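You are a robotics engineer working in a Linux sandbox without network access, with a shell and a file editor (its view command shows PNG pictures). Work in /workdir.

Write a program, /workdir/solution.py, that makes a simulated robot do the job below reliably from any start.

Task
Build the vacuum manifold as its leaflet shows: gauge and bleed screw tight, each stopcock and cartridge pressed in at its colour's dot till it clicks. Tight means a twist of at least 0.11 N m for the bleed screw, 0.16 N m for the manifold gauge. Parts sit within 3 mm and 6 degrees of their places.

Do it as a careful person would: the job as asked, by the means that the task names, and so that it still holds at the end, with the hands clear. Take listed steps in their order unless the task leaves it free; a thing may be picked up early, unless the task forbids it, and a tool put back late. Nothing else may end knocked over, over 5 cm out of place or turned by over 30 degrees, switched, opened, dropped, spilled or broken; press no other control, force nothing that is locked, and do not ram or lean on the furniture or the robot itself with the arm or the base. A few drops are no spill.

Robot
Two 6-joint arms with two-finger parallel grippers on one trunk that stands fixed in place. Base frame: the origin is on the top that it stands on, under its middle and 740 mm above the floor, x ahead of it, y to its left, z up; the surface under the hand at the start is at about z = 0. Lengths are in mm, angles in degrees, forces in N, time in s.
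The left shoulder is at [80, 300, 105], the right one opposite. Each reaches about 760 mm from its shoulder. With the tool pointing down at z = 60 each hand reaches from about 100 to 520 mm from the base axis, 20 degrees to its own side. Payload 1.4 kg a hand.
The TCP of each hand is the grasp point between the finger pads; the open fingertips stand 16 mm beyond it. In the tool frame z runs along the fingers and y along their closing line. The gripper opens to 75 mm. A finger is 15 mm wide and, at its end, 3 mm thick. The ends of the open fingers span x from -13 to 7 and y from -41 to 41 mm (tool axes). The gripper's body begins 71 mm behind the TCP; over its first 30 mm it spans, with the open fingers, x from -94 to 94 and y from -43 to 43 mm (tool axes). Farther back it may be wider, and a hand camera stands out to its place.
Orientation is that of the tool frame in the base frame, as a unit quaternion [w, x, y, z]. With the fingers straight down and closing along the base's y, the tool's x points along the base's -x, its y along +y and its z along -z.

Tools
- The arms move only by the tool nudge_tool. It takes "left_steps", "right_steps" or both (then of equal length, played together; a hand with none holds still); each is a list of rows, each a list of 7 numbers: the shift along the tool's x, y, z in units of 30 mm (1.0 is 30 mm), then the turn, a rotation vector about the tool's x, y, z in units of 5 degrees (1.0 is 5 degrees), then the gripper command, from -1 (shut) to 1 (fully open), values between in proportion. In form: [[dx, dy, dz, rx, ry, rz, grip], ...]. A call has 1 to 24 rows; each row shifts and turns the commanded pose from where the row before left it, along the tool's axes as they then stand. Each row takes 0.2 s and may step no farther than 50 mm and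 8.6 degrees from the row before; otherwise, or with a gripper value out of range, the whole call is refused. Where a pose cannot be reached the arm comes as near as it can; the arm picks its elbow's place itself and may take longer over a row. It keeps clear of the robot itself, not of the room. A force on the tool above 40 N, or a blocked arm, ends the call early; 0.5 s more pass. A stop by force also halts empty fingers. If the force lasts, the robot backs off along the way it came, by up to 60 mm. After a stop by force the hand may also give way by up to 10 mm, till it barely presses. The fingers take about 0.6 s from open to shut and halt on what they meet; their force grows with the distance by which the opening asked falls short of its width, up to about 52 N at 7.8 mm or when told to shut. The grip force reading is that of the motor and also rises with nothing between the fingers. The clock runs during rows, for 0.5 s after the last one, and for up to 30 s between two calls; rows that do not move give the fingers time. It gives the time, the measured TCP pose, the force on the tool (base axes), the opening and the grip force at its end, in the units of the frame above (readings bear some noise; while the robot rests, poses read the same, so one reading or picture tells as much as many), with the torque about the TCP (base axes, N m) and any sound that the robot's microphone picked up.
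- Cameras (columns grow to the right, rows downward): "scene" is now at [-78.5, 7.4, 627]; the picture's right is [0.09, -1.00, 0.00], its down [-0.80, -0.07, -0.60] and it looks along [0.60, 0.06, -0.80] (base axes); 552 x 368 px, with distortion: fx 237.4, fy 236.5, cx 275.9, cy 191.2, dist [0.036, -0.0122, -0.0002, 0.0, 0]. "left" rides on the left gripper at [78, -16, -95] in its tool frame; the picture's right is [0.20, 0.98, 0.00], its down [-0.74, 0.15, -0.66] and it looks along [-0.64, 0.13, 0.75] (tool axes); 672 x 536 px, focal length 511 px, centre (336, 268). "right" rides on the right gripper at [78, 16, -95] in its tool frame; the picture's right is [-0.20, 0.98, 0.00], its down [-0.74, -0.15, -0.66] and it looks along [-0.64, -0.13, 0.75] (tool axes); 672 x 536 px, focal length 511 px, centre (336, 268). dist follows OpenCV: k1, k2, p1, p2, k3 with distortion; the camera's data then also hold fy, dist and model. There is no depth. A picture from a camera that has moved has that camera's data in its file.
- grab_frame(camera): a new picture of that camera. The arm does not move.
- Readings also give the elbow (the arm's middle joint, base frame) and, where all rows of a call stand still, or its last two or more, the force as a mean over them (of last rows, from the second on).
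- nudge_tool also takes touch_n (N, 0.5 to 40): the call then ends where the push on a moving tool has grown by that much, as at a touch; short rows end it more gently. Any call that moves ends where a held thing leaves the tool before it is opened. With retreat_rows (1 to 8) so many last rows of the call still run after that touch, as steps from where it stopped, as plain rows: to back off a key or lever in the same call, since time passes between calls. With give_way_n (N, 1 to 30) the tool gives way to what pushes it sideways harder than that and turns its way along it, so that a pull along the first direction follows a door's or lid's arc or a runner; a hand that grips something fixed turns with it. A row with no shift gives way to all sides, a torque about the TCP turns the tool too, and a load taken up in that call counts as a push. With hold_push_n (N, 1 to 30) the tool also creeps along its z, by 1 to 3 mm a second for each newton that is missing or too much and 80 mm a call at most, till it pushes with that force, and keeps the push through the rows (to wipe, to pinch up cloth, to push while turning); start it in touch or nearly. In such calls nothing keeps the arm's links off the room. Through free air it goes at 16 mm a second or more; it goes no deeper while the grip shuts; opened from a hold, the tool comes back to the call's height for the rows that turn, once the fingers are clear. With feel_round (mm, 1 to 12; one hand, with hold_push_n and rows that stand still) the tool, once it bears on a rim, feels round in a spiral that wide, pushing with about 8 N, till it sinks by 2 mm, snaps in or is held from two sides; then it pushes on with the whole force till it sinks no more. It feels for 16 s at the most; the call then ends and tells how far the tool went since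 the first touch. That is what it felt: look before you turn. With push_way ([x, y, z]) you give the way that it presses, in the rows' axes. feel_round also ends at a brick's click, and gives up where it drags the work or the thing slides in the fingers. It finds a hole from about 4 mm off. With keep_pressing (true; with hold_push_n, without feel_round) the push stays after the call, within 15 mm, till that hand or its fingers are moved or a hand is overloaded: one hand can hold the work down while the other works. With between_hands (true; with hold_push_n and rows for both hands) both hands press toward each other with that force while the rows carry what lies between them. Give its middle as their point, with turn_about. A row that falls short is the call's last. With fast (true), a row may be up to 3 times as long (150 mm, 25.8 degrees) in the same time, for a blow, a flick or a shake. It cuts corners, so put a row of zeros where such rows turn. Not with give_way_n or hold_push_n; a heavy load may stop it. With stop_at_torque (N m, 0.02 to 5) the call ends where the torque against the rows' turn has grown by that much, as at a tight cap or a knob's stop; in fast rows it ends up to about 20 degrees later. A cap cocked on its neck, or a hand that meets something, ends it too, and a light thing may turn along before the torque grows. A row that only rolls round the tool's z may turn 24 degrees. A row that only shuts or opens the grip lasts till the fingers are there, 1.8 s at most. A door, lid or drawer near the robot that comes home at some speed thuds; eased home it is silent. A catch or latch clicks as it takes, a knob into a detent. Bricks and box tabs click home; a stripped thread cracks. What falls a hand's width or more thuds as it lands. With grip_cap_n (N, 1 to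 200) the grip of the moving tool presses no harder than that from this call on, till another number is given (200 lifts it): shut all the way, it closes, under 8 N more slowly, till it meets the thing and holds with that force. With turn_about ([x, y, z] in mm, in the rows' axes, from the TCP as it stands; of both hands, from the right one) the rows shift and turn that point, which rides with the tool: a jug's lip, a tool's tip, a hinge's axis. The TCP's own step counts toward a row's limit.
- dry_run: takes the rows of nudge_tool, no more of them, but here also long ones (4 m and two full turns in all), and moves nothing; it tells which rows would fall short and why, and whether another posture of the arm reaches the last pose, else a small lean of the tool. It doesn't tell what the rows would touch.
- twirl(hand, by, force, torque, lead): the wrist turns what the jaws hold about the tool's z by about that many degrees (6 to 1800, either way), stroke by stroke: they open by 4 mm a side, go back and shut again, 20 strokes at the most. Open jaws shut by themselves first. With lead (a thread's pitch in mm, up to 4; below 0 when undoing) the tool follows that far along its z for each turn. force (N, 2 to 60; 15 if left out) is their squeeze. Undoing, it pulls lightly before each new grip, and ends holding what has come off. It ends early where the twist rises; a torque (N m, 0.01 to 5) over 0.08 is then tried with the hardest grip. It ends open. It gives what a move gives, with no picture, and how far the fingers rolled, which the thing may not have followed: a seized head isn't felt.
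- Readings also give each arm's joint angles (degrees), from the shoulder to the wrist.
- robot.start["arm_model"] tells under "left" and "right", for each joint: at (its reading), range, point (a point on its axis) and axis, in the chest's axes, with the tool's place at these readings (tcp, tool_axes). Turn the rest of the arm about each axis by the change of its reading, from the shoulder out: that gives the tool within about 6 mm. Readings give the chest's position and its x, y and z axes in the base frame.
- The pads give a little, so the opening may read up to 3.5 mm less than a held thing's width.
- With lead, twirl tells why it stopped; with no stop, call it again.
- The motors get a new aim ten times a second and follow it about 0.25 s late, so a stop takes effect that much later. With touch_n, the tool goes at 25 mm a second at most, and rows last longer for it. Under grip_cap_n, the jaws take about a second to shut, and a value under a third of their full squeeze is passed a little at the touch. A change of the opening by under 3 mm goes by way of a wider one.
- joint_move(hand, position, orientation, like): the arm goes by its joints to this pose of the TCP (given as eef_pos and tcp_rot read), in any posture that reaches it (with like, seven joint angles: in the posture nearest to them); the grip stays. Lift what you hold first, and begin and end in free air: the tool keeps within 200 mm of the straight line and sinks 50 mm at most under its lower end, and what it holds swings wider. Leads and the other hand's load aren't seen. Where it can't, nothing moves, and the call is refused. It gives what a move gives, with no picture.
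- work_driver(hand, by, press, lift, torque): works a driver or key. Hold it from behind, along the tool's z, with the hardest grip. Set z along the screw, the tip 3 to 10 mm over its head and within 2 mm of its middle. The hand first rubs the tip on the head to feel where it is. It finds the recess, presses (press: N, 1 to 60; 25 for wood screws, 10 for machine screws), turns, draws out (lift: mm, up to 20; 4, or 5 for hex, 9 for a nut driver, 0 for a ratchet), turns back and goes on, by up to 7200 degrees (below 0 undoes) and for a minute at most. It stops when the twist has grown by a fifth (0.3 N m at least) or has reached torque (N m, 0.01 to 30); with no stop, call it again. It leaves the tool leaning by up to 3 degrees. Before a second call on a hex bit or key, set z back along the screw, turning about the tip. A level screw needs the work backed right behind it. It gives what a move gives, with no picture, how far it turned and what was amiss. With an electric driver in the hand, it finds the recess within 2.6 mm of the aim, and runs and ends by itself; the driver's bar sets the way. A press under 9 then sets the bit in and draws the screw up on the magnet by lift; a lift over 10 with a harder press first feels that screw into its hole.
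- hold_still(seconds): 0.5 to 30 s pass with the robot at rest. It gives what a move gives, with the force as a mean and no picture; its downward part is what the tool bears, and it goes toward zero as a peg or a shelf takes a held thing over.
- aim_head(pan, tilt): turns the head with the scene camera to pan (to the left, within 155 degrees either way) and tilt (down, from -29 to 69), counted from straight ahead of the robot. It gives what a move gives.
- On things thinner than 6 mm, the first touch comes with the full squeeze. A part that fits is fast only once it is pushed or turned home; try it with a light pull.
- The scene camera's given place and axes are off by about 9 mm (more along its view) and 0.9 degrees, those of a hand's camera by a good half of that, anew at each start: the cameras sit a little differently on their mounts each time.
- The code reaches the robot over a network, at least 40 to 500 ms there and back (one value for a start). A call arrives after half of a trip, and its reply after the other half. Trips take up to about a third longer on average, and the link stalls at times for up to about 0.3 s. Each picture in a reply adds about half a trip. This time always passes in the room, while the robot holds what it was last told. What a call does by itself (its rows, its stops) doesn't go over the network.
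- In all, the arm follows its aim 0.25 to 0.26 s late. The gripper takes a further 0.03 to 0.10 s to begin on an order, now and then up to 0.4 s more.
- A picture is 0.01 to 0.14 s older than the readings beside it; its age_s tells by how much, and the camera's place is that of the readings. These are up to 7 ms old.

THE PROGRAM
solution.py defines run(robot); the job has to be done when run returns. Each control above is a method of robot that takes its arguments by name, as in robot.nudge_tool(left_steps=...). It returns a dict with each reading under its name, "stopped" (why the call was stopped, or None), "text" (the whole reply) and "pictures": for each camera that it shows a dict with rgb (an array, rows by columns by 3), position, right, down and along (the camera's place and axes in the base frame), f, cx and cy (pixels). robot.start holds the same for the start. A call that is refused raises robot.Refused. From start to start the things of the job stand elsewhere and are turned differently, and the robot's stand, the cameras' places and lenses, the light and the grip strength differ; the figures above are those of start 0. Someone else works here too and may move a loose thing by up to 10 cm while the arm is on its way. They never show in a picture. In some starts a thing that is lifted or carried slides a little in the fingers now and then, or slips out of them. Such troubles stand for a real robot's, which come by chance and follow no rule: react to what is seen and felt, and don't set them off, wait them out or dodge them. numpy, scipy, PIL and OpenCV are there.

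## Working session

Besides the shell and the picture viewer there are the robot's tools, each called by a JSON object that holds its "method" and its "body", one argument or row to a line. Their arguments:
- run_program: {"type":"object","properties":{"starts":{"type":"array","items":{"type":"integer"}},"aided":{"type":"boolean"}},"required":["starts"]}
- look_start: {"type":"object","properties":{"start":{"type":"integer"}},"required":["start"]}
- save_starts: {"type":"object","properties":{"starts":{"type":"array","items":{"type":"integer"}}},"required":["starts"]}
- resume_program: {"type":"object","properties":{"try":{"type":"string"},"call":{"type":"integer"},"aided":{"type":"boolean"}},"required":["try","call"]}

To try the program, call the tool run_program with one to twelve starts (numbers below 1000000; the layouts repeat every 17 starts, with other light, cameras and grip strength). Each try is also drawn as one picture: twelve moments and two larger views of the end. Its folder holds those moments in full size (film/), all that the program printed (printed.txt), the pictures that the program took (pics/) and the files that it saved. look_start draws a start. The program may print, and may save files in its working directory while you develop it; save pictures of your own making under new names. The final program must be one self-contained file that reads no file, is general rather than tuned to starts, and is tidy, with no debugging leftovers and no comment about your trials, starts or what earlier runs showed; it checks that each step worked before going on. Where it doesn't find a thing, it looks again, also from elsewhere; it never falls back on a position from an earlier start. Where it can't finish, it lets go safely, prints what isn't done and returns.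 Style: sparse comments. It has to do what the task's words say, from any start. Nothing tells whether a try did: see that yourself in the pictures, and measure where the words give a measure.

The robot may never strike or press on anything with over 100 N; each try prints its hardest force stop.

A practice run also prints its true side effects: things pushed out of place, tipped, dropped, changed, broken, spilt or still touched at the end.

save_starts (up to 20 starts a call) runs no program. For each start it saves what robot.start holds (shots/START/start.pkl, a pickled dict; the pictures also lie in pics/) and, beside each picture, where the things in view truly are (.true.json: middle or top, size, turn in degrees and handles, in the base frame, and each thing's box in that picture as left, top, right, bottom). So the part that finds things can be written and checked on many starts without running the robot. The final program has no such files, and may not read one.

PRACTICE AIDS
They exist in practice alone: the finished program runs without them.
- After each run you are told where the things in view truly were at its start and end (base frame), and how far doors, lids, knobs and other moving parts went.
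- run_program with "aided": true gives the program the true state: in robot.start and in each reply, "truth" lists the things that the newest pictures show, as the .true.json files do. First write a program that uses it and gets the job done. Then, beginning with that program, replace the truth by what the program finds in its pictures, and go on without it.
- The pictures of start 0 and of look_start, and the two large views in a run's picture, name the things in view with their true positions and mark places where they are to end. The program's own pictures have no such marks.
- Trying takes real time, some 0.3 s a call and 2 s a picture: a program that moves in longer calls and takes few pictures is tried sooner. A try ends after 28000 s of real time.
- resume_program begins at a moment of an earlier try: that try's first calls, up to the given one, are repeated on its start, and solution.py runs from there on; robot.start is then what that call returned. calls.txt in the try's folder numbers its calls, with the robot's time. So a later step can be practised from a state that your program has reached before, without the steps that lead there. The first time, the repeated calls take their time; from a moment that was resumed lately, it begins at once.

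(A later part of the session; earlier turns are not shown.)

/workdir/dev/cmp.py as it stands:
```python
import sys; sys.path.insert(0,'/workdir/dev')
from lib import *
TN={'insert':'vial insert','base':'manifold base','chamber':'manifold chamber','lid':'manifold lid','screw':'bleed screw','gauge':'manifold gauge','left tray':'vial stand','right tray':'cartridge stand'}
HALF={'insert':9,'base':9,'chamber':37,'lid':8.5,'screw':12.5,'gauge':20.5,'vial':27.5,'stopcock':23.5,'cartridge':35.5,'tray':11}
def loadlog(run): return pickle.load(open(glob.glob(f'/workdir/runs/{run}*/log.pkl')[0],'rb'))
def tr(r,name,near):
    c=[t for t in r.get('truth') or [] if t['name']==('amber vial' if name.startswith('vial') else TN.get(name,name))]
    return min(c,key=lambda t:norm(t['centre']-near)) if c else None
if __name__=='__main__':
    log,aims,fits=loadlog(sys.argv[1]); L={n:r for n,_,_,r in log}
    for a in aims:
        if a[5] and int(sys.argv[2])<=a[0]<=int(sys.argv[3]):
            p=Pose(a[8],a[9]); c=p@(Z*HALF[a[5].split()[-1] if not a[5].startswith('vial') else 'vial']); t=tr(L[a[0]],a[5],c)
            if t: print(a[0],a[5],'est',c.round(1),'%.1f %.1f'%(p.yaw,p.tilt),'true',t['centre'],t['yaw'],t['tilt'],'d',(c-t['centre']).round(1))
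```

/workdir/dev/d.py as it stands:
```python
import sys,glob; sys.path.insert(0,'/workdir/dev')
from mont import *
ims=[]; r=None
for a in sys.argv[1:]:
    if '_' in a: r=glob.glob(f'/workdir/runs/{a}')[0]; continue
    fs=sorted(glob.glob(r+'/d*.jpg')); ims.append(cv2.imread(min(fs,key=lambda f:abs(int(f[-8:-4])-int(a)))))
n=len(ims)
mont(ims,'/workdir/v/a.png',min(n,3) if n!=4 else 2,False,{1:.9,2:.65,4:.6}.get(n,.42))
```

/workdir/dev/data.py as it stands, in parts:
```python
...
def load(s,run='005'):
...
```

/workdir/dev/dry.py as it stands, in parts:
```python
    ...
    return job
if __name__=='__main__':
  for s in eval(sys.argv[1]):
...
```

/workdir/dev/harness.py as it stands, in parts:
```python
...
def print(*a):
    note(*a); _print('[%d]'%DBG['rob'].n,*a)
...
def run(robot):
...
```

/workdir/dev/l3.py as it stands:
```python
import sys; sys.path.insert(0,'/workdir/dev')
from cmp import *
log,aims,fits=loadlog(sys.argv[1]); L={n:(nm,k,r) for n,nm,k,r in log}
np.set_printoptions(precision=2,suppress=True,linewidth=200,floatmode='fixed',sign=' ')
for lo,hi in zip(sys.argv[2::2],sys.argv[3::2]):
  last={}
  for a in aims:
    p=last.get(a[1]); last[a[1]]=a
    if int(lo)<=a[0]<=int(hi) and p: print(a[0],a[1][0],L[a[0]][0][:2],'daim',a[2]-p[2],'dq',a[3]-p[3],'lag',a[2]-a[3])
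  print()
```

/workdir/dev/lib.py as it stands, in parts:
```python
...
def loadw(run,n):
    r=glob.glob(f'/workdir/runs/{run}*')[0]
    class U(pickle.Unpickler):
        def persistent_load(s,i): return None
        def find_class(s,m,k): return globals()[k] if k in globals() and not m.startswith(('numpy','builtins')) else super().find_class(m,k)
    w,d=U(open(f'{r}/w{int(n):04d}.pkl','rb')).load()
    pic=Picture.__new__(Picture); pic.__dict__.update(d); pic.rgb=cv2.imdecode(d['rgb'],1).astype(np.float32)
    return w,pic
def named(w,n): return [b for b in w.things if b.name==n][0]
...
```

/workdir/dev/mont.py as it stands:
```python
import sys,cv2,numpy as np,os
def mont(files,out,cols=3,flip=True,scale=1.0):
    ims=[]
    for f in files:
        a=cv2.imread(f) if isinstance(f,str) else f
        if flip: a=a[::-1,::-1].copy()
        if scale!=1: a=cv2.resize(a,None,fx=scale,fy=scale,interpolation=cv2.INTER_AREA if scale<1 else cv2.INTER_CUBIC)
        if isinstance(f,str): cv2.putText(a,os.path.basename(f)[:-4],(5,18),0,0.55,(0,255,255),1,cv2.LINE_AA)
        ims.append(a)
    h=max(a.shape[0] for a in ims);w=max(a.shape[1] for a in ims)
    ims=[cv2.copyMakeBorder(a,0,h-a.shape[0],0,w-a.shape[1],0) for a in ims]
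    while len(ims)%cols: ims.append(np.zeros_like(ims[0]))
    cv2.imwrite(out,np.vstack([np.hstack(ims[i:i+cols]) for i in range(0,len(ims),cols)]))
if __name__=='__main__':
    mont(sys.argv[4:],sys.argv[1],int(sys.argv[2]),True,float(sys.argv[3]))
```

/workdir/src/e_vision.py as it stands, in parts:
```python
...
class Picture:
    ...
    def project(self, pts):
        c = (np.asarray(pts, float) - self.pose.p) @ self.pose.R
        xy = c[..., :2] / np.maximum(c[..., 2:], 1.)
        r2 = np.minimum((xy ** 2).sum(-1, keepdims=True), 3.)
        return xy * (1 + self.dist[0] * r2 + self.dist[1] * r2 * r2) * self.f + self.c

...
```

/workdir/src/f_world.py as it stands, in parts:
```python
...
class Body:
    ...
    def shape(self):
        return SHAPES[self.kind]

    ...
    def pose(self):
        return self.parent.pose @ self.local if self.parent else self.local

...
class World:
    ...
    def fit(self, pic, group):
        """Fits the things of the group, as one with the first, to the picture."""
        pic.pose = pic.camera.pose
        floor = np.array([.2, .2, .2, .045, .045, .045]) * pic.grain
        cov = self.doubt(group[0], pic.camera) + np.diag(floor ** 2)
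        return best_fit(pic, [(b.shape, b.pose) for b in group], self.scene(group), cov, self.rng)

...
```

```bash
cd /workdir; cat > /tmp/a.py <<'E'
import sys; sys.path.insert(0,'/workdir/dev')
from cmp import *
log,aims,fits=loadlog('015_start3'); side='right'
A={a[0]:a for a in aims if a[1]==side}
for n,nm,k,r in log:
    if n in (274,275,276,277,278,293,294,295,296,297,298,299):
        a=A[n]; print(n,r['right_joint angles'],r['right_eef_pos'],'aim',a[2].round(1),'p',a[6].round(1))
        if n in(275,294): print(r['text'][:900])
st=pickle.load(open('shots/3/start.pkl','rb')); print(st['arm_model']['right'])
E
python /tmp/a.py
```

```text
274 [48.7, 26.9, 0.0, 72.4, 77.6, 89.1, 2.7] [294.2, -26.2, 117.9] aim [48.4 26.1 71.8 77.9 88.9  3. ] p [296.9 -36.2 114.5]
275 [55.9, 13.4, 0.0, 90.4, 72.7, 89.3, -102.4] [294.7, -27.2, 121.8] aim [  48.4   26.1   71.8   77.9   88.9 -110. ] p [298.8 -35.9 115.2]
t: 561.0
left_eef_pos: [311.8, 297.4, 218.5]
left_tcp_rot: [0.225, -0.016, 0.974, 0.006]
left_ft_force: [0.6, -0.4, 0.8]
left_mean force: [0.72, -0.12, 0.72]
left_wrist_torque: [-0.02, 0.0, 0.0]
left_gripper_width: 38.7
left_gripper_force: 0.1
left_joint angles: [1.2, -14.9, 0.0, 96.8, 72.2, 91.7, 2.7]
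left_elbow: [10.4, 301.0, 359.4]
right_eef_pos: [294.7, -27.2, 121.8]
right_tcp_rot: [-0.03, 0.982, -0.188, 0.007]
right_ft_force: [1.7, 1.3, 0.0]
right_mean force: [0.65, 0.85, 0.94]
right_wrist_torque: [0.06, 0.01, 0.0]
right_gripper_width: 20.8
right_gripper_force: 13.2
right_joint angles: [55.9, 13.4, 0.0, 90.4, 72.7, 89.3, -102.4]
right_elbow: [107.5, -233.9, 362.2]
right joints allow a turn about the tool's z of: [230.0, -10.0]
chest position: [-0.0, 0.1, 104.9]
chest axes: [[1.0, 0.0, 0.0], [0.0, 1.0, 0.0], [0.0, 0.0, 1.0]]
head pan, tilt: [-4.8, 53.1]
276 [41.8, 13.7, 0.0, 90.4, 72.5, 89.1, 103.0] [296.9, -26.5, 121.3] aim [ 48.4  26.1  71.8  77.9  88.9 110. ] p [294.2 -33.9 115.3]
277 [55.7, 13.5, 0.0, 90.3, 72.8, 89.3, -102.4] [295.3, -27.6, 121.8] aim [  48.4   26.1   71.8   77.9   88.9 -110. ] p [299.4 -36.4 115.3]
278 [42.1, 13.8, 0.0, 90.3, 72.5, 89.0, 103.3] [295.9, -24.9, 121.5] aim [ 48.4  26.1  71.8  77.9  88.9 110. ] p [293.3 -32.3 115.5]
293 [55.8, 13.7, 0.0, 90.0, 73.1, 89.5, -102.3] [295.8, -27.7, 121.7] aim [  48.4   26.1   71.8   77.9   88.9 -110. ] p [299.7 -36.4 115.7]
294 [42.2, 19.1, 0.0, 83.5, 74.2, 88.9, 70.6] [294.7, -26.9, 119.5] aim [ 48.4  26.1  71.8  77.9  88.9 110. ] p [292.8 -35.3 114.9]
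t: 639.8
left_eef_pos: [311.0, 297.8, 218.0]
left_tcp_rot: [0.225, -0.017, 0.974, 0.006]
left_ft_force: [0.8, 0.0, 0.2]
left_wrist_torque: [-0.05, 0.03, -0.01]
left_gripper_width: 38.7
left_gripper_force: 0.0
left_joint angles: [1.2, -15.1, 0.0, 97.1, 72.0, 91.7, 2.8]
left_elbow: [9.4, 303.1, 358.6]
right_eef_pos: [294.7, -26.9, 119.5]
right_tcp_rot: [0.007, 0.245, 0.969, 0.029]
right_ft_force: [-3.5, 0.2, -2.7]
right_wrist_torque: [-0.06, 0.02, -0.2]
right_gripper_width: 20.8
right_gripper_force: 15.7
right_joint angles: [42.2, 19.1, 0.0, 83.5, 74.2, 88.9, 70.6]
right_elbow: [141.1, -227.5, 355.5]
right joints allow a turn about the tool's z of: [40.0, -200.0]
chest position: [-0.0, 0.1, 104.9]
chest axes: [[1.0, 0.0, 0.0], [0.0, 1.0, 0.0], [0.0, 0.0, 1.0]]
head pan, tilt: [-4.8, 53.1]
stopped in row 11 (right hand): the torque grew by the amount asked; the commanded pose is now the mea
295 [48.2, 26.1, 0.0, 72.5, 77.5, 89.2, 5.6] [294.8, -27.7, 122.3] aim [42.2 19.1 83.5 74.2 88.9  0. ] p [297.6 -38.4 118.8]
296 [53.9, 37.1, 0.0, 55.3, 83.3, 89.6, 7.0] [290.6, 28.2, 122.4] aim [49.  27.6 71.7 77.1 88.7  2.3] p [294.8  16.9 117.7]
297 [56.3, 43.4, 0.0, 44.1, 86.1, 89.4, 8.2] [290.3, 59.8, 124.3] aim [48.5 26.3 72.7 76.6 88.4  2. ] p [295.2  48.3 118.5]
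298 [54.9, 37.6, 0.0, 56.0, 82.5, 89.1, 6.9] [284.9, 33.4, 116.0] aim [48.5 26.3 72.7 76.6 88.4  2. ] p [287.5  23.3 110.3]
299 [54.8, 37.6, 0.0, 56.0, 82.6, 89.0, 6.9] [284.7, 32.9, 116.0] aim [48.5 26.3 72.7 76.6 88.4  2. ] p [287.4  22.8 110.3]
{'at': [0.52, 26.33, 0.0, 73.59, 81.41, 89.55, 0.6], 'range': [[-148.0, 173.0], [-88.0, 118.0], [0.0, 0.0], [2.0, 175.0], [-88.0, 88.0], [2.0, 178.0], [-118.0, 118.0]], 'point': [[60.0, -300.0, -40.9], [80.0, -299.8, 0.0], [80.0, -299.8, 0.0], [197.1, -298.7, 236.6], [448.8, -296.5, 253.5], [486.5, -296.1, 178.6], [446.2, -296.2, 144.3]], 'axis': [[0.0, 0.0, 1.0], [-0.009, 1.0, 0.0], [0.0, 0.0, 0.0], [-0.009, 1.0, 0.0], [-0.009, 1.0, 0.0], [-0.9997, -0.009, 0.0232], [-0.0233, 0.0077, -0.9997]], 'slides': [False, False, False, False, False, False, False], 'tcp': [399.2, -295.2, 14.3], 'tool_axes': [[-0.9997, 0.0015, 0.0233], [0.0017, 1.0, 0.0076], [-0.0233, 0.0077, -0.9997]]}
```

```bash
cd /workdir; cat > dev/l9.py <<'E'
import sys; sys.path.insert(0,'/workdir/dev')
from cmp import *
log,aims,fits=loadlog(sys.argv[1]); name=sys.argv[2]; last=None
for n,nm,k,r in log:
    if int(sys.argv[3])<=n<=int(sys.argv[4]):
        t=[(x['centre'],x['yaw'],x['tilt']) for x in r.get('truth') or [] if x['name']==name]
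        if t and t!=last: print(n,nm[:5],*t); last=t
E
python dev/l9.py 015_start3 'yellow stopcock' 411 545;  python dev/l9.py 015_start4 'yellow stopcock' 411 545; python dev/l9.py 015_start4 'green stopcock' 440 545; grep -A45 "^== yellow stopcock" runs/015_start4/notes.txt | cut -c1-170 | grep -v hover
```

```text
411 grab_ ([232.0, -255.0, 31.0], -75.0, 0)
419 nudge ([231.0, -257.0, 31.0], -60.0, 2)
420 nudge ([232.0, -257.0, 63.0], -60.0, 2)
422 nudge ([289.0, 75.0, 140.0], -74.0, 2)
423 joint ([290.0, 74.0, 139.0], -74.0, 2)
425 nudge ([291.0, 73.0, 128.0], -74.0, 3)
426 nudge ([294.0, 71.0, 122.0], -75.0, 2)
428 nudge ([290.0, 73.0, 130.0], -74.0, 3)
429 nudge ([291.0, 72.0, 121.0], -74.0, 2)
430 nudge ([289.0, 75.0, 131.0], -74.0, 3)
431 nudge ([292.0, 72.0, 118.0], -74.0, 2)
432 nudge ([290.0, 75.0, 131.0], -74.0, 3)
433 nudge ([292.0, 72.0, 120.0], -74.0, 2)
434 nudge ([291.0, 73.0, 114.0], -74.0, 3)
435 nudge ([291.0, 74.0, 98.0], -74.0, 3)
436 nudge ([291.0, 74.0, 97.0], -74.0, 3)
438 nudge ([291.0, 74.0, 98.0], -74.0, 0)
519 nudge ([292.0, 74.0, 98.0], -74.0, 0)
520 nudge ([291.0, 74.0, 98.0], -74.0, 0)
411 grab_ ([246.0, -275.0, 31.0], -75.0, 0)
433 nudge ([246.0, -276.0, 31.0], -64.0, 0)
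434 nudge ([245.0, -276.0, 63.0], -64.0, 0)
435 grab_ ([246.0, -276.0, 63.0], -64.0, 0)
436 nudge ([296.0, 10.0, 139.0], -75.0, 3)
439 nudge ([295.0, 10.0, 129.0], -74.0, 3)
440 nudge ([299.0, 9.0, 121.0], -75.0, 2)
442 nudge ([296.0, 10.0, 131.0], -75.0, 3)
443 nudge ([297.0, 8.0, 120.0], -75.0, 2)
444 nudge ([296.0, 10.0, 129.0], -75.0, 3)
445 nudge ([298.0, 8.0, 120.0], -75.0, 2)
446 nudge ([296.0, 10.0, 130.0], -75.0, 3)
447 nudge ([298.0, 8.0, 120.0], -75.0, 2)
448 nudge ([297.0, 10.0, 114.0], -75.0, 2)
449 nudge ([297.0, 10.0, 99.0], -75.0, 2)
450 nudge ([297.0, 9.0, 98.0], -75.0, 2)
452 nudge ([297.0, 9.0, 98.0], -75.0, 0)
440 nudge ([373.0, -240.0, 31.0], -75.0, 0)
463 nudge ([373.0, -240.0, 62.0], -75.0, 0)
465 nudge ([373.0, -240.0, 95.0], -75.0, 0)
467 nudge ([299.0, -26.0, 138.0], -87.0, 0)
470 nudge ([299.0, -26.0, 151.0], -87.0, 0)
472 nudge ([299.0, -25.0, 135.0], -86.0, 1)
475 nudge ([298.0, -25.0, 149.0], -86.0, 1)
477 nudge ([298.0, -25.0, 136.0], -86.0, 1)
480 nudge ([298.0, -26.0, 136.0], -86.0, 1)
483 nudge ([298.0, -26.0, 131.0], -86.0, 2)
484 nudge ([300.0, -27.0, 122.0], -86.0, 1)
488 nudge ([300.0, -27.0, 146.0], -86.0, 1)
== yellow stopcock call 424 1970s cpu 206
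  [425] plan right cost 35 [ 4.3 -3.6 52. ] [-0.3  0.2 -0.9]
  [429] pic 429 chamber 0.45 n39 s122 BAD
  [431] pic 431 chamber 0.07 n27 s2 BAD
  [432] before grip [ 0.7 -0.8 -0.8 -0.4 -0.1 -0.3]
  [435] pic 435 lid 0.55 n90 s3 BAD; chamber 0.03 n5 s92 BAD
  [435] in hand [ 1.  -0.6 -1.4  0.5  1.6  0.1] 12.3
  [435] route 111 -1.1
  [448] down [ 0.7  0.  16.5  0.6 -0.7 -0.1] [1.5, 0.4, 0.7] 
  [450] <nudge_tool> heard: snap
  [450] pressed 13 [ 2.1 -0.8 -2.2  0.  -0.8  0.1] [-0.4, 0.3, 13.5] heard: snap
  [454] left at [ 0.3 -0.2  0.1 -0.1  0.2 -0.5] True
== green stopcock call 454 2076s cpu 217
  [455] plan right cost 17 [-0.  -4.3 46.4] [ 0.   0.2 -1. ]
  [455] route 28 2.5
  [461] before grip [-0.  -0.7  0.1  0.1 -0.  -0.2]
  [464] pic 464 green stopcock 0.31 n14 s3 BAD; green stopcock 0.41 n18 s2 BAD; green stopcock 0.42 n18 s1 BAD
  [464] the green stopcock cannot be made out in the hand; trying again
  [466] route 55 2.5
  [469] pic 469 green stopcock 0.49 n19 s6 BAD; green stopcock 0.46 n18 s2 BAD; green stopcock 0.45 n17 s1 BAD
  [469] the green stopcock cannot be made out in the hand; trying again
  [474] pic 474 green stopcock 0.49 n20 s7 BAD; green stopcock 0.49 n21 s3 BAD; green stopcock 0.47 n20 s2 BAD
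  [474] the green stopcock cannot be made out in the hand; trying again
  [485] pic 485 green stopcock 0.39 n14 s2 BAD; green stopcock 0.41 n16 s5 BAD; green stopcock 0.47 n18 s5 BAD
  [485] the green stopcock cannot be made out in the hand; trying again
  [488] Traceback (most recent call last):
  File "solution.py", line 1758, in run
    job.do(step)
    ~~~~~~^^^^^^
  File "solution.py", line 1665, in do
    raise Trouble(f'the {step.part} could not be fitted')
<run_path>.Trouble: the green stopcock could not be fitted

  [488] ENDED Trouble('the green stopcock could not be fitted')
== end call 491 2185s cpu 233
```

```bash
cd /workdir; python dev/d.py 015_start4 431 435 464 474 015_start3 418 421
```

```text
(no output)
```

View /workdir/v/a.png

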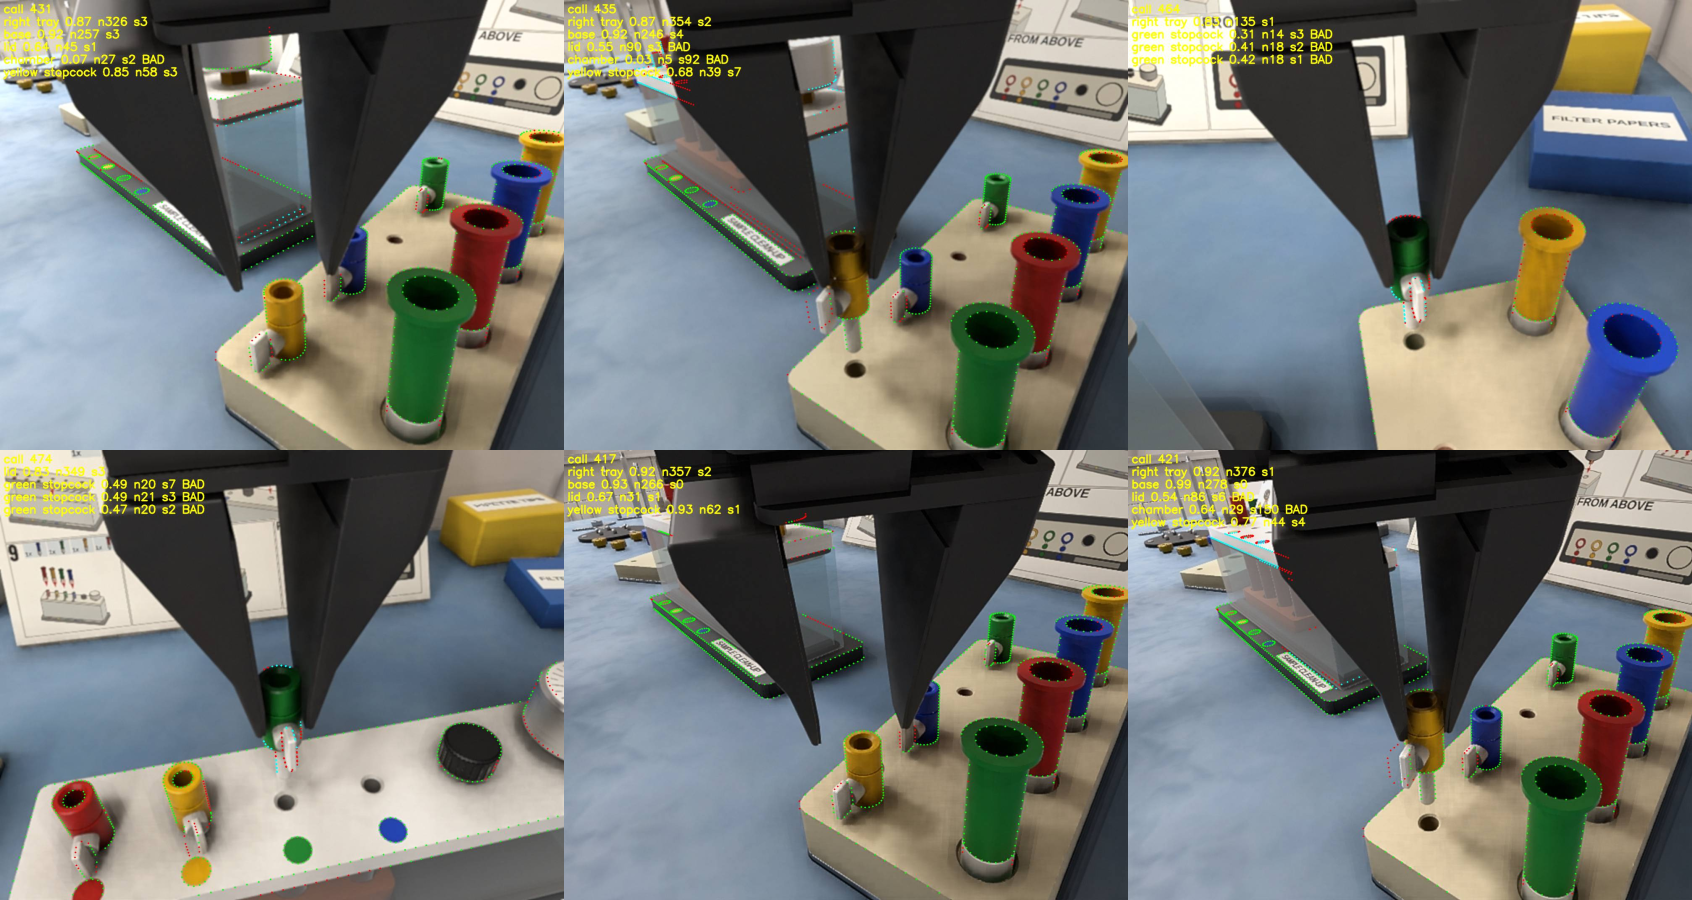

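```bash
cd /workdir; cat > dev/z.py <<'E'
"""z.py NAME RUN n n RUN n : zoom on a body, refit with present code"""
import sys; sys.path.insert(0,'/workdir/dev')
from lib import *
def zoom(w,pic,b,fit,text,size=420,half=None):
    pic.pose=pic.camera.pose
    uv=pic.project(fit.pose@b.shape.skin); c=(uv.min(0)+uv.max(0))/2; h=half or max((uv.max(0)-uv.min(0)).max()/2+14,30); k=size/2/h
    M=np.array([[k,0,size/2-k*c[0]],[0,k,size/2-k*c[1]]])
    a=cv2.warpAffine((255*(pic.rgb/255)**.65).astype(np.uint8)[:,:,::-1],M,(size,size),flags=cv2.INTER_CUBIC)
    e=fit.edges; ok=getattr(fit,'seen',None)
    if ok is None or len(ok)!=e.n: ok=np.zeros(e.n,bool)
    for p,o in zip(e.uv,ok): cv2.circle(a,tuple(((M@[*p,1])*4).astype(int)),7,(0,255,0) if o else (0,0,255),-1,cv2.LINE_AA,2)
    a=a[::-1,::-1].copy(); cv2.putText(a,text,(4,16),0,.5,(0,255,255),1,cv2.LINE_AA); return a
if __name__=='__main__':
    ims=[]
    for a in sys.argv[1:]:
        if '_' in a: run=a; continue
        if not a.isdigit(): name=a; continue
        w,pic=loadw(run,a); b=named(w,name); f=w.fit(pic,[b])
        ims.append(zoom(w,pic,b,f,'%s %s %.2f n%d/%d s%.0f'%(run[-6:],a,f.share,f.count,f.edges.n,f.surprise)))
    mont(ims,'/workdir/v/a.png',min(4,len(ims)),False,1)
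E
ls runs/015_start3/w* | tr '\n' ' ' | sed 's/runs.015_start3.w0//g; s/.pkl//g'; python dev/z.py 'green stopcock' 015_start4 464 474 015_start3 452 458 'red stopcock' 392 398 'blue stopcock' 479 485
```

```text
002 003 006 009 012 015 018 023 026 029 032 035 038 041 043 047 050 052 058 065 066 069 071 075 078 081 094 095 098 100 104 107 110 123 124 127 129 133 136 139 152 153 156 158 162 165 168 175 176 180 182 188 192 195 197 198 205 206 211 213 217 220 223 225 226 234 235 240 242 246 249 252 264 269 271 311 312 317 319 325 328 331 343 348 350 380 381 384 386 392 395 398 411 412 415 417 421 424 427 440 441 444 446 452 455 458 469 470 473 475 479 482 485 498 499 502 504 508 511 514 526 527 530 532 538 540 541 542 
```

View /workdir/v/a.png

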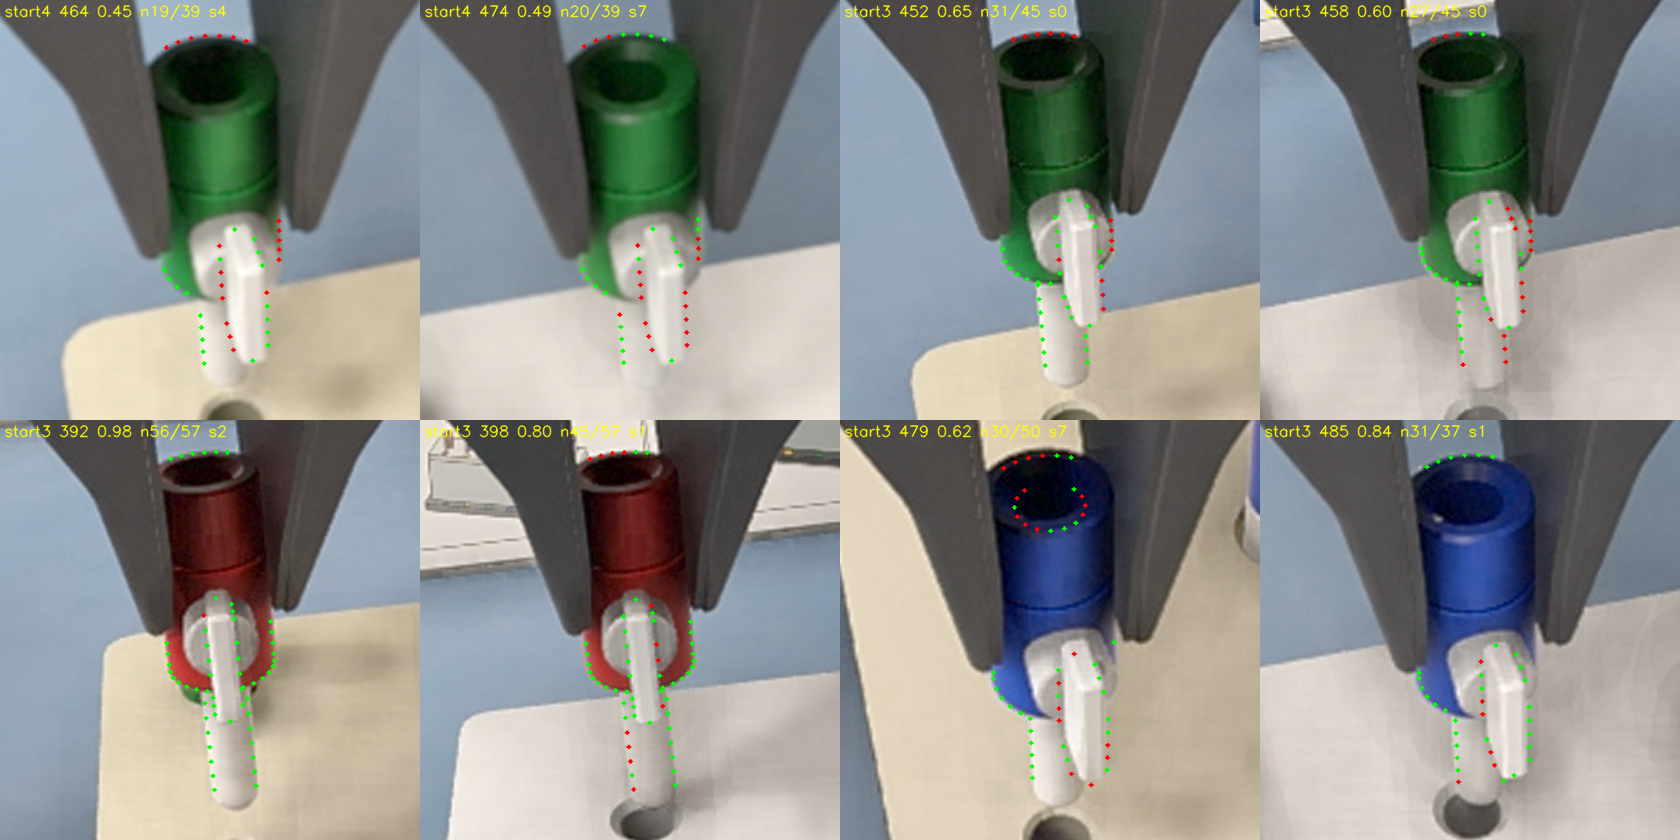

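```bash
cd /workdir; awk '/^== vial 3/{f=1} f' runs/015_start1/notes.txt | cut -c1-150 | head -40; python dev/cmp.py 015_start1 138 156; awk '/^== screw/{f=1} f' runs/015_start0/notes.txt | cut -c1-150 | head -6; python dev/d.py 015_start1 141 146 158 161
```

```text
== vial 3 call 126 557s cpu 112
  [127] plan left cost 12 [-0. -3. 49.] [ 0.  0. -1.]
  [135] before grip [ 0.7  0.6 -0.3 -0.2 -0.1  0. ]
  [138] in hand [ 0.1  0.8 -1.  -0.8  0.5 -0. ] 16.6
  [144] pic 144 vial 3 0.67 n30 s12 BAD
  [144] hover [-2.2 -2.3 21.5  0.1 -1.9 -0.3] [-0.5, 0.4, 0.6] 
  [146] hover [-1.1 -1.2 20.3  0.5  1.   0.1] [0.2, -0.7, 0.3] 
  [148] hover [ 0.1 -0.9 21.6  0.8  0.6 -0.2] [1.3, -1.2, 0.8] 
  [149] down [-1.  -0.8 14.2 -0.9 -0.5 -0. ] [0.5, -1.2, -0.3] 
  [151] pressed 4 [-0.3 -0.3  3.6 -0.1 -0.2  0.2] [0.1, -0.1, 4.0] 
  [152] pressed 8 [-0.4 -0.5  3.  -0.2 -0.2  0.2] [-0.6, 1.3, 7.3] 
  [152] the vial 3 does not go home; trying again
  [160] hover [ 2.8 -2.1 23.4  0.7  0.1 -0.2] [0.4, -0.7, 2.2] 
  [162] hover [-0.9 -1.2 20.4  0.5  1.  -0. ] [0.2, -1.8, -0.2] 
  [164] hover [ 1.8 -0.4 23.2  0.9  0.2 -0.3] [0.9, -2.1, 2.7] 
  [166] hover [-0.9 -1.6 20.5  0.4  0.9 -0.2] [-1.1, 0.8, 0.8] 
  [167] down [-0.6 -0.9 11.6 -0.6 -0.1 -0.1] [0.4, -1.5, 1.4] 
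  [169] pressed 4 [ 0.1 -0.8  4.5 -0.3 -0.1 -0. ] [-1.3, 1.0, 3.9] 
  [170] pressed 8 [ 0.1 -0.8  4.3 -0.3 -0.1 -0. ] [-0.1, -0.9, 8.1] 
  [170] the vial 3 does not go home; trying again
  [182] hover [ 1.5 -1.5 18.1  0.2 -0.1 -0.2] [-0.1, 0.0, -0.1] 
  [184] hover [ 0.6 -1.9 20.2  0.6  0.6 -0. ] [-1.1, -0.2, 0.3] 
  [186] hover [ 1.2 -1.5 20.6  0.4  0.6 -0. ] [-0.6, -1.5, 0.4] 
  [188] hover [ 0.2 -1.2 21.5  0.7  0.6 -0.3] [0.7, 0.3, 1.0] 
  [189] down [ 1.3 -0.7 13.9 -0.9 -0.8  0.1] [0.2, -0.4, 0.9] 
  [191] pressed 4 [ 1.3 -1.1  4.2 -0.6 -0.4 -0.1] [-0.3, -0.3, 4.5] 
  [192] pressed 8 [ 1.  -0.9  3.9 -0.5 -0.3 -0.2] [0.0, -1.5, 9.1] 
  [192] the vial 3 does not go home; trying again
  [206] hover [ 2.3 -1.4 23.2  0.7  0.5 -0.1] [0.2, 0.2, 0.1] 
  [208] hover [ 0.4 -1.  20.9  0.4  0.7 -0.1] [0.0, 0.2, 0.6] 
  [210] hover [ 0.5 -0.5 21.8  0.8  0.5 -0.3] [0.8, -1.1, 0.2] 
  [211] down [ 1.  -0.7 14.1 -0.6 -0.7  0.2] [-0.1, -0.4, 0.9] 
  [213] pressed 4 [ 0.9 -0.9  3.6 -0.3 -0.5  0.1] [-0.8, 0.2, 5.1] 
  [214] pressed 8 [ 0.8 -0.7  3.3 -0.2 -0.3  0.1] [-0.4, -0.3, 9.0] 
  [214] the vial 3 does not go home; trying again
  [217] Traceback (most recent call last):
  File "solution.py", line 1758, in run
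    job.do(step)
    ~~~~~~^^^^^^
  File "solution.py", line 1665, in do
139 vial 3 est [297.7  14.2  77.6] -180.0 0.3 true [297.0, 12.0, 77.0] 180.0 1 d [0.7 2.2 0.6]
140 vial 3 est [297.7  13.8  77.2] 180.0 0.3 true [297.0, 11.0, 77.0] 180.0 1 d [0.7 2.8 0.2]
142 vial 3 est [296.6  14.1  67. ] 179.4 2.1 true [296.0, 11.0, 67.0] 179.0 2 d [0.6 3.1 0. ]
143 vial 3 est [295.2  14.4  56.6] 179.3 0.8 true [294.0, 11.0, 56.0] 179.0 1 d [1.2 3.4 0.6]
145 vial 3 est [296.8  14.2  67.7] 179.6 2.3 true [297.0, 9.0, 64.0] 179.0 5 d [-0.2  5.2  3.7]
146 vial 3 est [295.5  14.8  58.8] 179.6 1.1 true [295.0, 9.0, 55.0] 179.0 4 d [0.5 5.8 3.8]
147 vial 3 est [297.   14.7  70.4] 179.5 1.9 true [297.0, 9.0, 66.0] 179.0 4 d [0.  5.7 4.4]
148 vial 3 est [295.6  13.7  60.2] 179.3 0.9 true [295.0, 8.0, 56.0] 179.0 3 d [0.6 5.7 4.2]
149 vial 3 est [296.6  15.3  52.8] 179.5 1.1 true [296.0, 10.0, 49.0] 179.0 3 d [0.6 5.3 3.8]
150 vial 3 est [296.9  14.9  42.3] 179.7 0.2 true [297.0, 10.0, 39.0] 179.0 3 d [-0.1  4.9  3.3]
151 vial 3 est [296.7  14.6  42.1] 179.7 0.3 true [297.0, 10.0, 39.0] 179.0 3 d [-0.3  4.6  3.1]
152 vial 3 est [296.5  14.6  41.5] 179.7 0.4 true [297.0, 10.0, 39.0] 179.0 3 d [-0.5  4.6  2.5]
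153 vial 3 est [297.4  15.4  76.7] 179.7 0.4 true [297.0, 9.0, 73.0] 179.0 3 d [0.4 6.4 3.7]
155 vial 3 est [297.2  14.2  76.9] 179.7 0.2 true [297.0, 9.0, 73.0] 179.0 3 d [0.2 5.2 3.9]
156 vial 3 est [297.5  14.1  76.6] 179.6 0.2 true [297.0, 9.0, 73.0] 179.0 3 d [0.5 5.1 3.6]
== screw call 252 1001s cpu 175
  [253] plan left cost 17 [-4.3  0.  28.9] [ 0.2  0.  -1. ]
  [261] before grip [-0.2 -0.6  0.2 -0.2  0.   0.1]
  [264] in hand [-0.1  0.1  0.1 -0.3  1.5  0.1] 20.6
  [264] the left arm cannot reach [342. -37. 144.]; trying again
  [266] the left arm cannot reach [342. -37. 144.]; trying again
```

View /workdir/v/a.png

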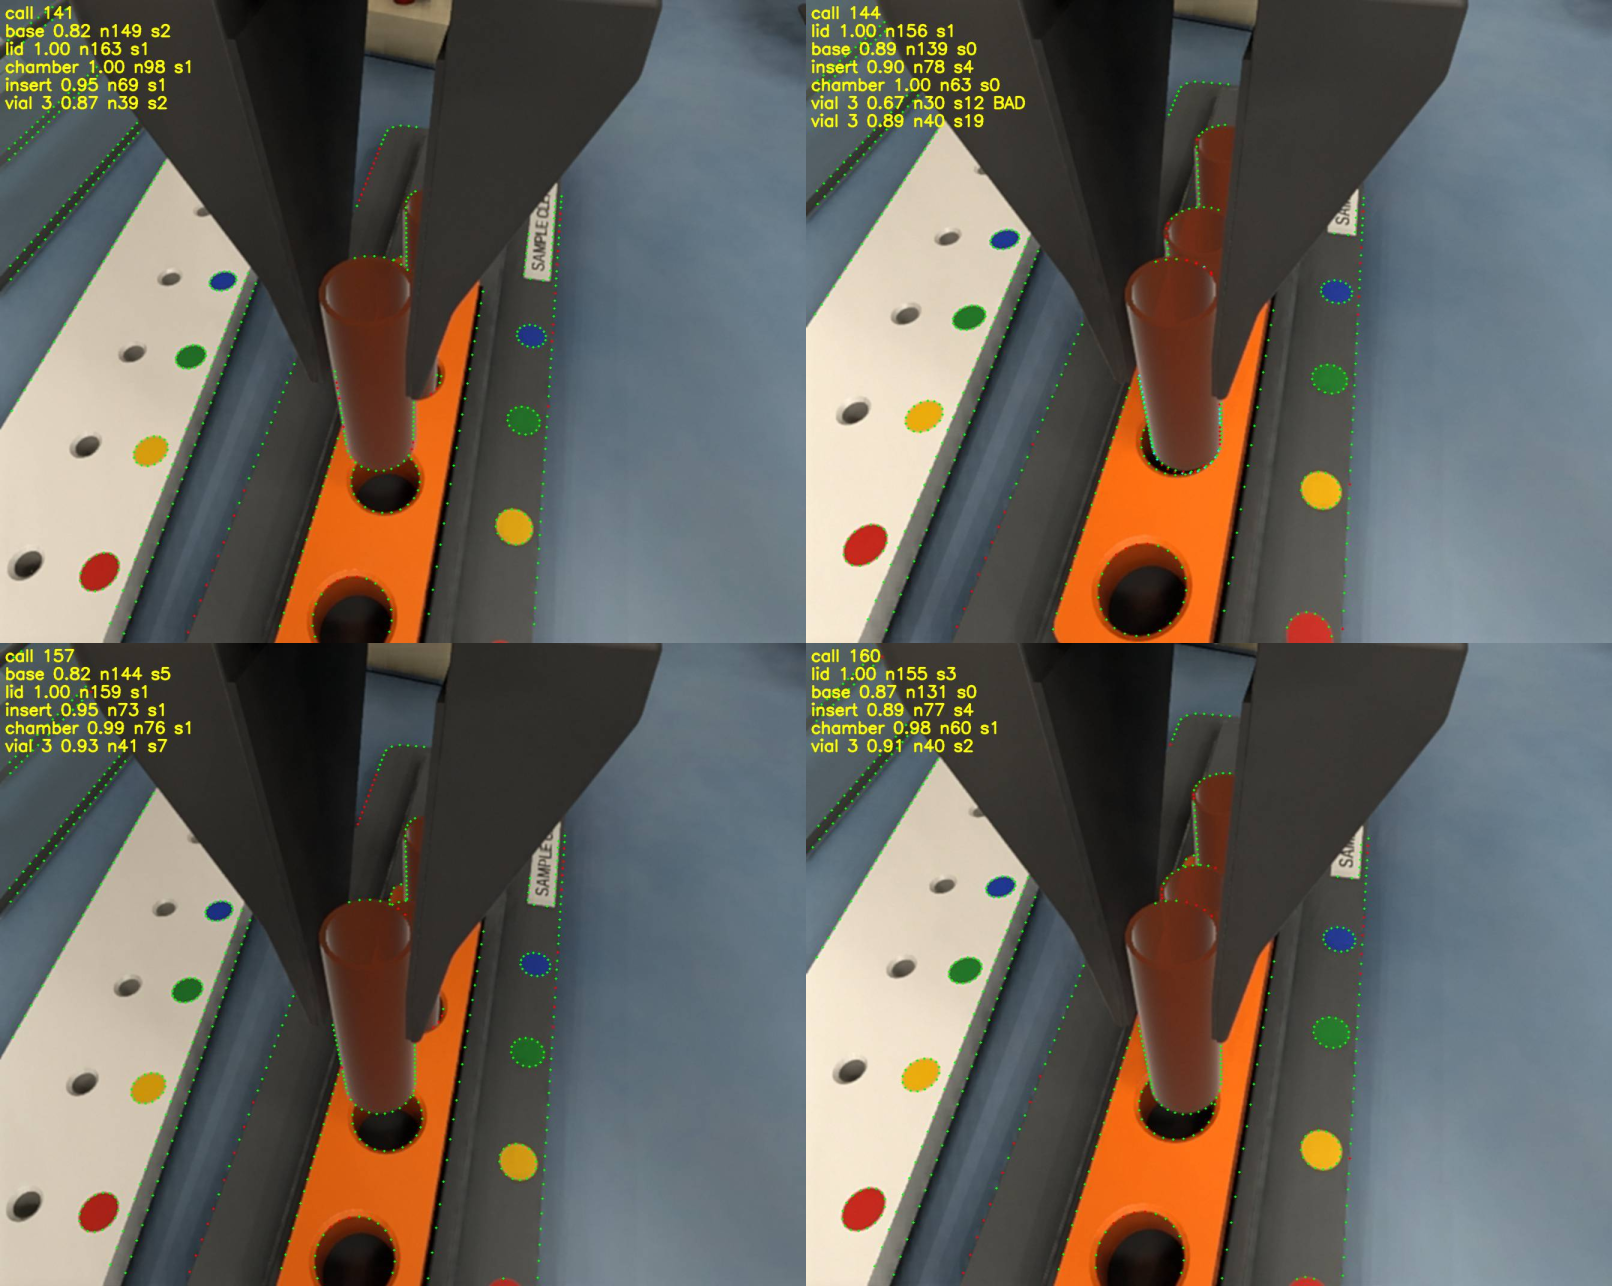

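```bash
cd /workdir; python dev/l3.py 015_start3 79 90 108 117 396 406 70 73 | cut -c1-170
```

```text
79 l nu daim [ 1.54  0.26  2.21 -1.19  3.08  1.80] dq [ 1.47  0.25  1.57 -0.76  2.57  1.21] lag [ 0.27  0.44  0.33 -0.29  0.48  0.29]
80 l nu daim [-1.35 -0.04  1.92 -2.32 -2.47 -1.44] dq [-0.93  0.01  2.07 -2.44 -1.59 -1.01] lag [-0.15  0.40  0.18 -0.17 -0.40 -0.14]
82 l nu daim [ 1.03  0.05 -3.04  2.81  2.43  1.45] dq [ 0.56  0.04 -2.13  2.22  1.73  1.00] lag [ 0.33  0.41 -0.73  0.42  0.30  0.30]
83 l nu daim [-1.07 -0.03  3.20 -2.89 -2.45 -1.44] dq [-0.49  0.03  2.06 -1.97 -1.71 -0.70] lag [-0.25  0.35  0.41 -0.50 -0.44 -0.44]
84 l nu daim [ 1.10  0.01 -3.22  2.92  2.44  1.42] dq [ 0.63 -0.03 -2.49  2.03  1.69  0.60] lag [ 0.22  0.39 -0.32  0.39  0.31  0.38]
85 l nu daim [-1.08 -0.01  3.20 -2.90 -2.45 -1.44] dq [-0.67  0.10  1.99 -1.71 -1.62 -0.79] lag [-0.19  0.28  0.89 -0.80 -0.52 -0.26]
86 l nu daim [ 1.04 -0.04 -3.22  2.91  2.44  1.43] dq [ 0.46  0.05 -1.68  1.78  1.53  0.78] lag [ 0.39  0.19 -0.65  0.32  0.39  0.38]
87 l nu daim [-1.12 -0.99  3.21 -2.90 -2.45 -1.43] dq [-0.52 -0.04  1.93 -1.94 -1.40 -0.59] lag [-0.22 -0.75  0.63 -0.64 -0.66 -0.46]
88 l nu daim [-0.92 -0.06  1.62 -1.86 -1.78 -0.95] dq [-0.81 -0.02  1.65 -1.84 -1.71 -0.89] lag [-0.34 -0.79  0.60 -0.66 -0.73 -0.53]
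89 l nu daim [ 0.90  1.64  2.76 -3.05  1.83  1.22] dq [ 0.33  0.05  2.76 -3.08  0.69  0.29] lag [ 0.24  0.80  0.61 -0.64  0.41  0.40]
90 l nu daim [-0.06  0.37 -0.11 -0.24 -0.16 -0.29] dq [ 0.00  0.08  0.06 -0.13 -0.00  0.00] lag [ 0.17  1.09  0.44 -0.75  0.25  0.11]

108 l nu daim [ 1.34  0.71  2.55 -1.44  3.12  1.96] dq [ 1.01  0.92  1.30 -1.02  2.28  1.30] lag [ 0.40  0.56  0.38 -0.38  0.69  0.34]
109 l nu daim [-1.29 -1.49  1.76 -2.34 -2.44 -1.51] dq [-0.63 -0.19  1.73 -2.28 -1.47 -0.81] lag [-0.26 -0.73  0.41 -0.44 -0.28 -0.36]
111 l nu daim [ 1.18  1.85 -3.38  3.30  2.44  1.61] dq [ 0.62  0.52 -2.52  2.56  1.57  0.89] lag [ 0.29  0.60 -0.45  0.30  0.58  0.35]
112 l nu daim [-1.12 -1.33  2.99 -2.82 -2.42 -1.51] dq [-0.71 -0.01  1.91 -2.08 -1.59 -0.90] lag [-0.12 -0.72  0.62 -0.45 -0.25 -0.26]
113 l nu daim [ 1.13 -0.02 -3.00  2.85  2.43  1.52] dq [ 0.73 -0.19 -1.61  1.66  1.59  0.81] lag [ 0.28 -0.55 -0.76  0.74  0.59  0.44]
114 l nu daim [-1.12  1.28  2.99 -2.83 -2.43 -1.51] dq [-0.62  0.11  2.11 -1.97 -1.60 -0.90] lag [-0.22  0.63  0.12 -0.12 -0.24 -0.17]
115 l nu daim [ 1.13  0.05 -3.00  2.84  2.43  1.52] dq [ 0.63  0.21 -2.13  2.14  1.80  0.89] lag [ 0.29  0.46 -0.75  0.58  0.39  0.45]
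116 l nu daim [-1.12 -1.32  2.99 -2.83 -2.43 -1.51] dq [-0.44 -0.07  1.71 -1.71 -1.49 -0.40] lag [-0.40 -0.79  0.53 -0.54 -0.55 -0.66]
117 l nu daim [-1.15 -0.12  1.40 -1.72 -1.65 -1.19] dq [-1.26 -0.03  1.20 -1.58 -1.82 -1.59] lag [-0.28 -0.88  0.74 -0.69 -0.39 -0.26]

396 r nu daim [-1.45 -2.25  4.40 -3.04 -3.60 -0.99] dq [-0.85 -1.38  4.98 -2.84 -2.81  0.01] lag [-0.31 -0.63 -0.29  0.06 -0.26 -0.41]
397 r nu daim [ 1.06 -0.71  3.01 -2.24  2.62  0.95] dq [ 0.47 -0.53  2.53 -1.74  1.71  0.38] lag [ 0.27 -0.82  0.19 -0.44  0.65  0.16]
399 r nu daim [-1.17  1.89 -3.98  3.00 -2.87 -1.07] dq [-0.74  0.63 -3.61  2.36 -1.99 -0.59] lag [-0.16  0.45 -0.18  0.20 -0.23 -0.33]
400 r nu daim [ 1.11 -1.79  4.34 -3.24  2.61  0.87] dq [ 0.60 -0.31  3.26 -2.25  1.61  0.31] lag [ 0.35 -1.04  0.91 -0.79  0.77  0.24]
401 r nu daim [-1.04  1.93 -4.44  3.24 -2.59 -0.97] dq [-0.39  0.71 -3.95  2.46 -1.52 -0.50] lag [-0.29  0.18  0.41 -0.02 -0.30 -0.23]
402 r nu daim [ 1.16 -1.88  4.38 -3.24  2.60  0.93] dq [ 0.50 -0.93  4.97 -3.23  1.60  0.70] lag [ 0.37 -0.78 -0.17 -0.03  0.69 -0.00]
403 r nu daim [-1.16  1.86 -4.44  3.24 -2.59 -0.92] dq [-0.52  0.93 -4.89  3.29 -1.49 -0.51] lag [-0.27  0.15  0.29 -0.08 -0.41 -0.42]
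404 r nu daim [ 1.08 -1.83  4.40 -3.24  2.60  0.91] dq [ 0.57 -0.31  3.60 -2.48  1.77  0.31] lag [ 0.25 -1.36  1.09 -0.84  0.42  0.19]
405 r nu daim [ 0.99 -1.13  2.98 -2.26  1.72  0.18] dq [ 0.83 -1.19  3.21 -2.40  1.43  0.10] lag [ 0.41 -1.31  0.85 -0.71  0.71  0.27]
406 r nu daim [-0.84 -1.09  5.34 -4.49 -1.66 -0.01] dq [-0.37 -1.05  5.06 -4.11 -0.40  0.09] lag [-0.06 -1.34  1.13 -1.08 -0.55  0.18]

70 l nu daim [-0.32  0.37  5.11 -4.59 -1.12 -0.04] dq [-0.43  0.38  3.83 -4.25 -0.88 -0.11] lag [-0.15  0.50  0.56 -0.46 -0.36  0.24]
72 l nu daim [ 0.05  0.92  3.16 -4.31 -0.13 -0.07] dq [ 0.04  1.25  3.02 -4.12 -0.02  0.10] lag [-0.15  0.17  0.70 -0.65 -0.46  0.07]
73 l nu daim [ 0.00  0.00  0.00  0.00  0.00  0.00] dq [-0.04 -0.06  0.18 -0.18 -0.08 -0.10] lag [-0.11  0.23  0.52 -0.47 -0.38  0.17]
```

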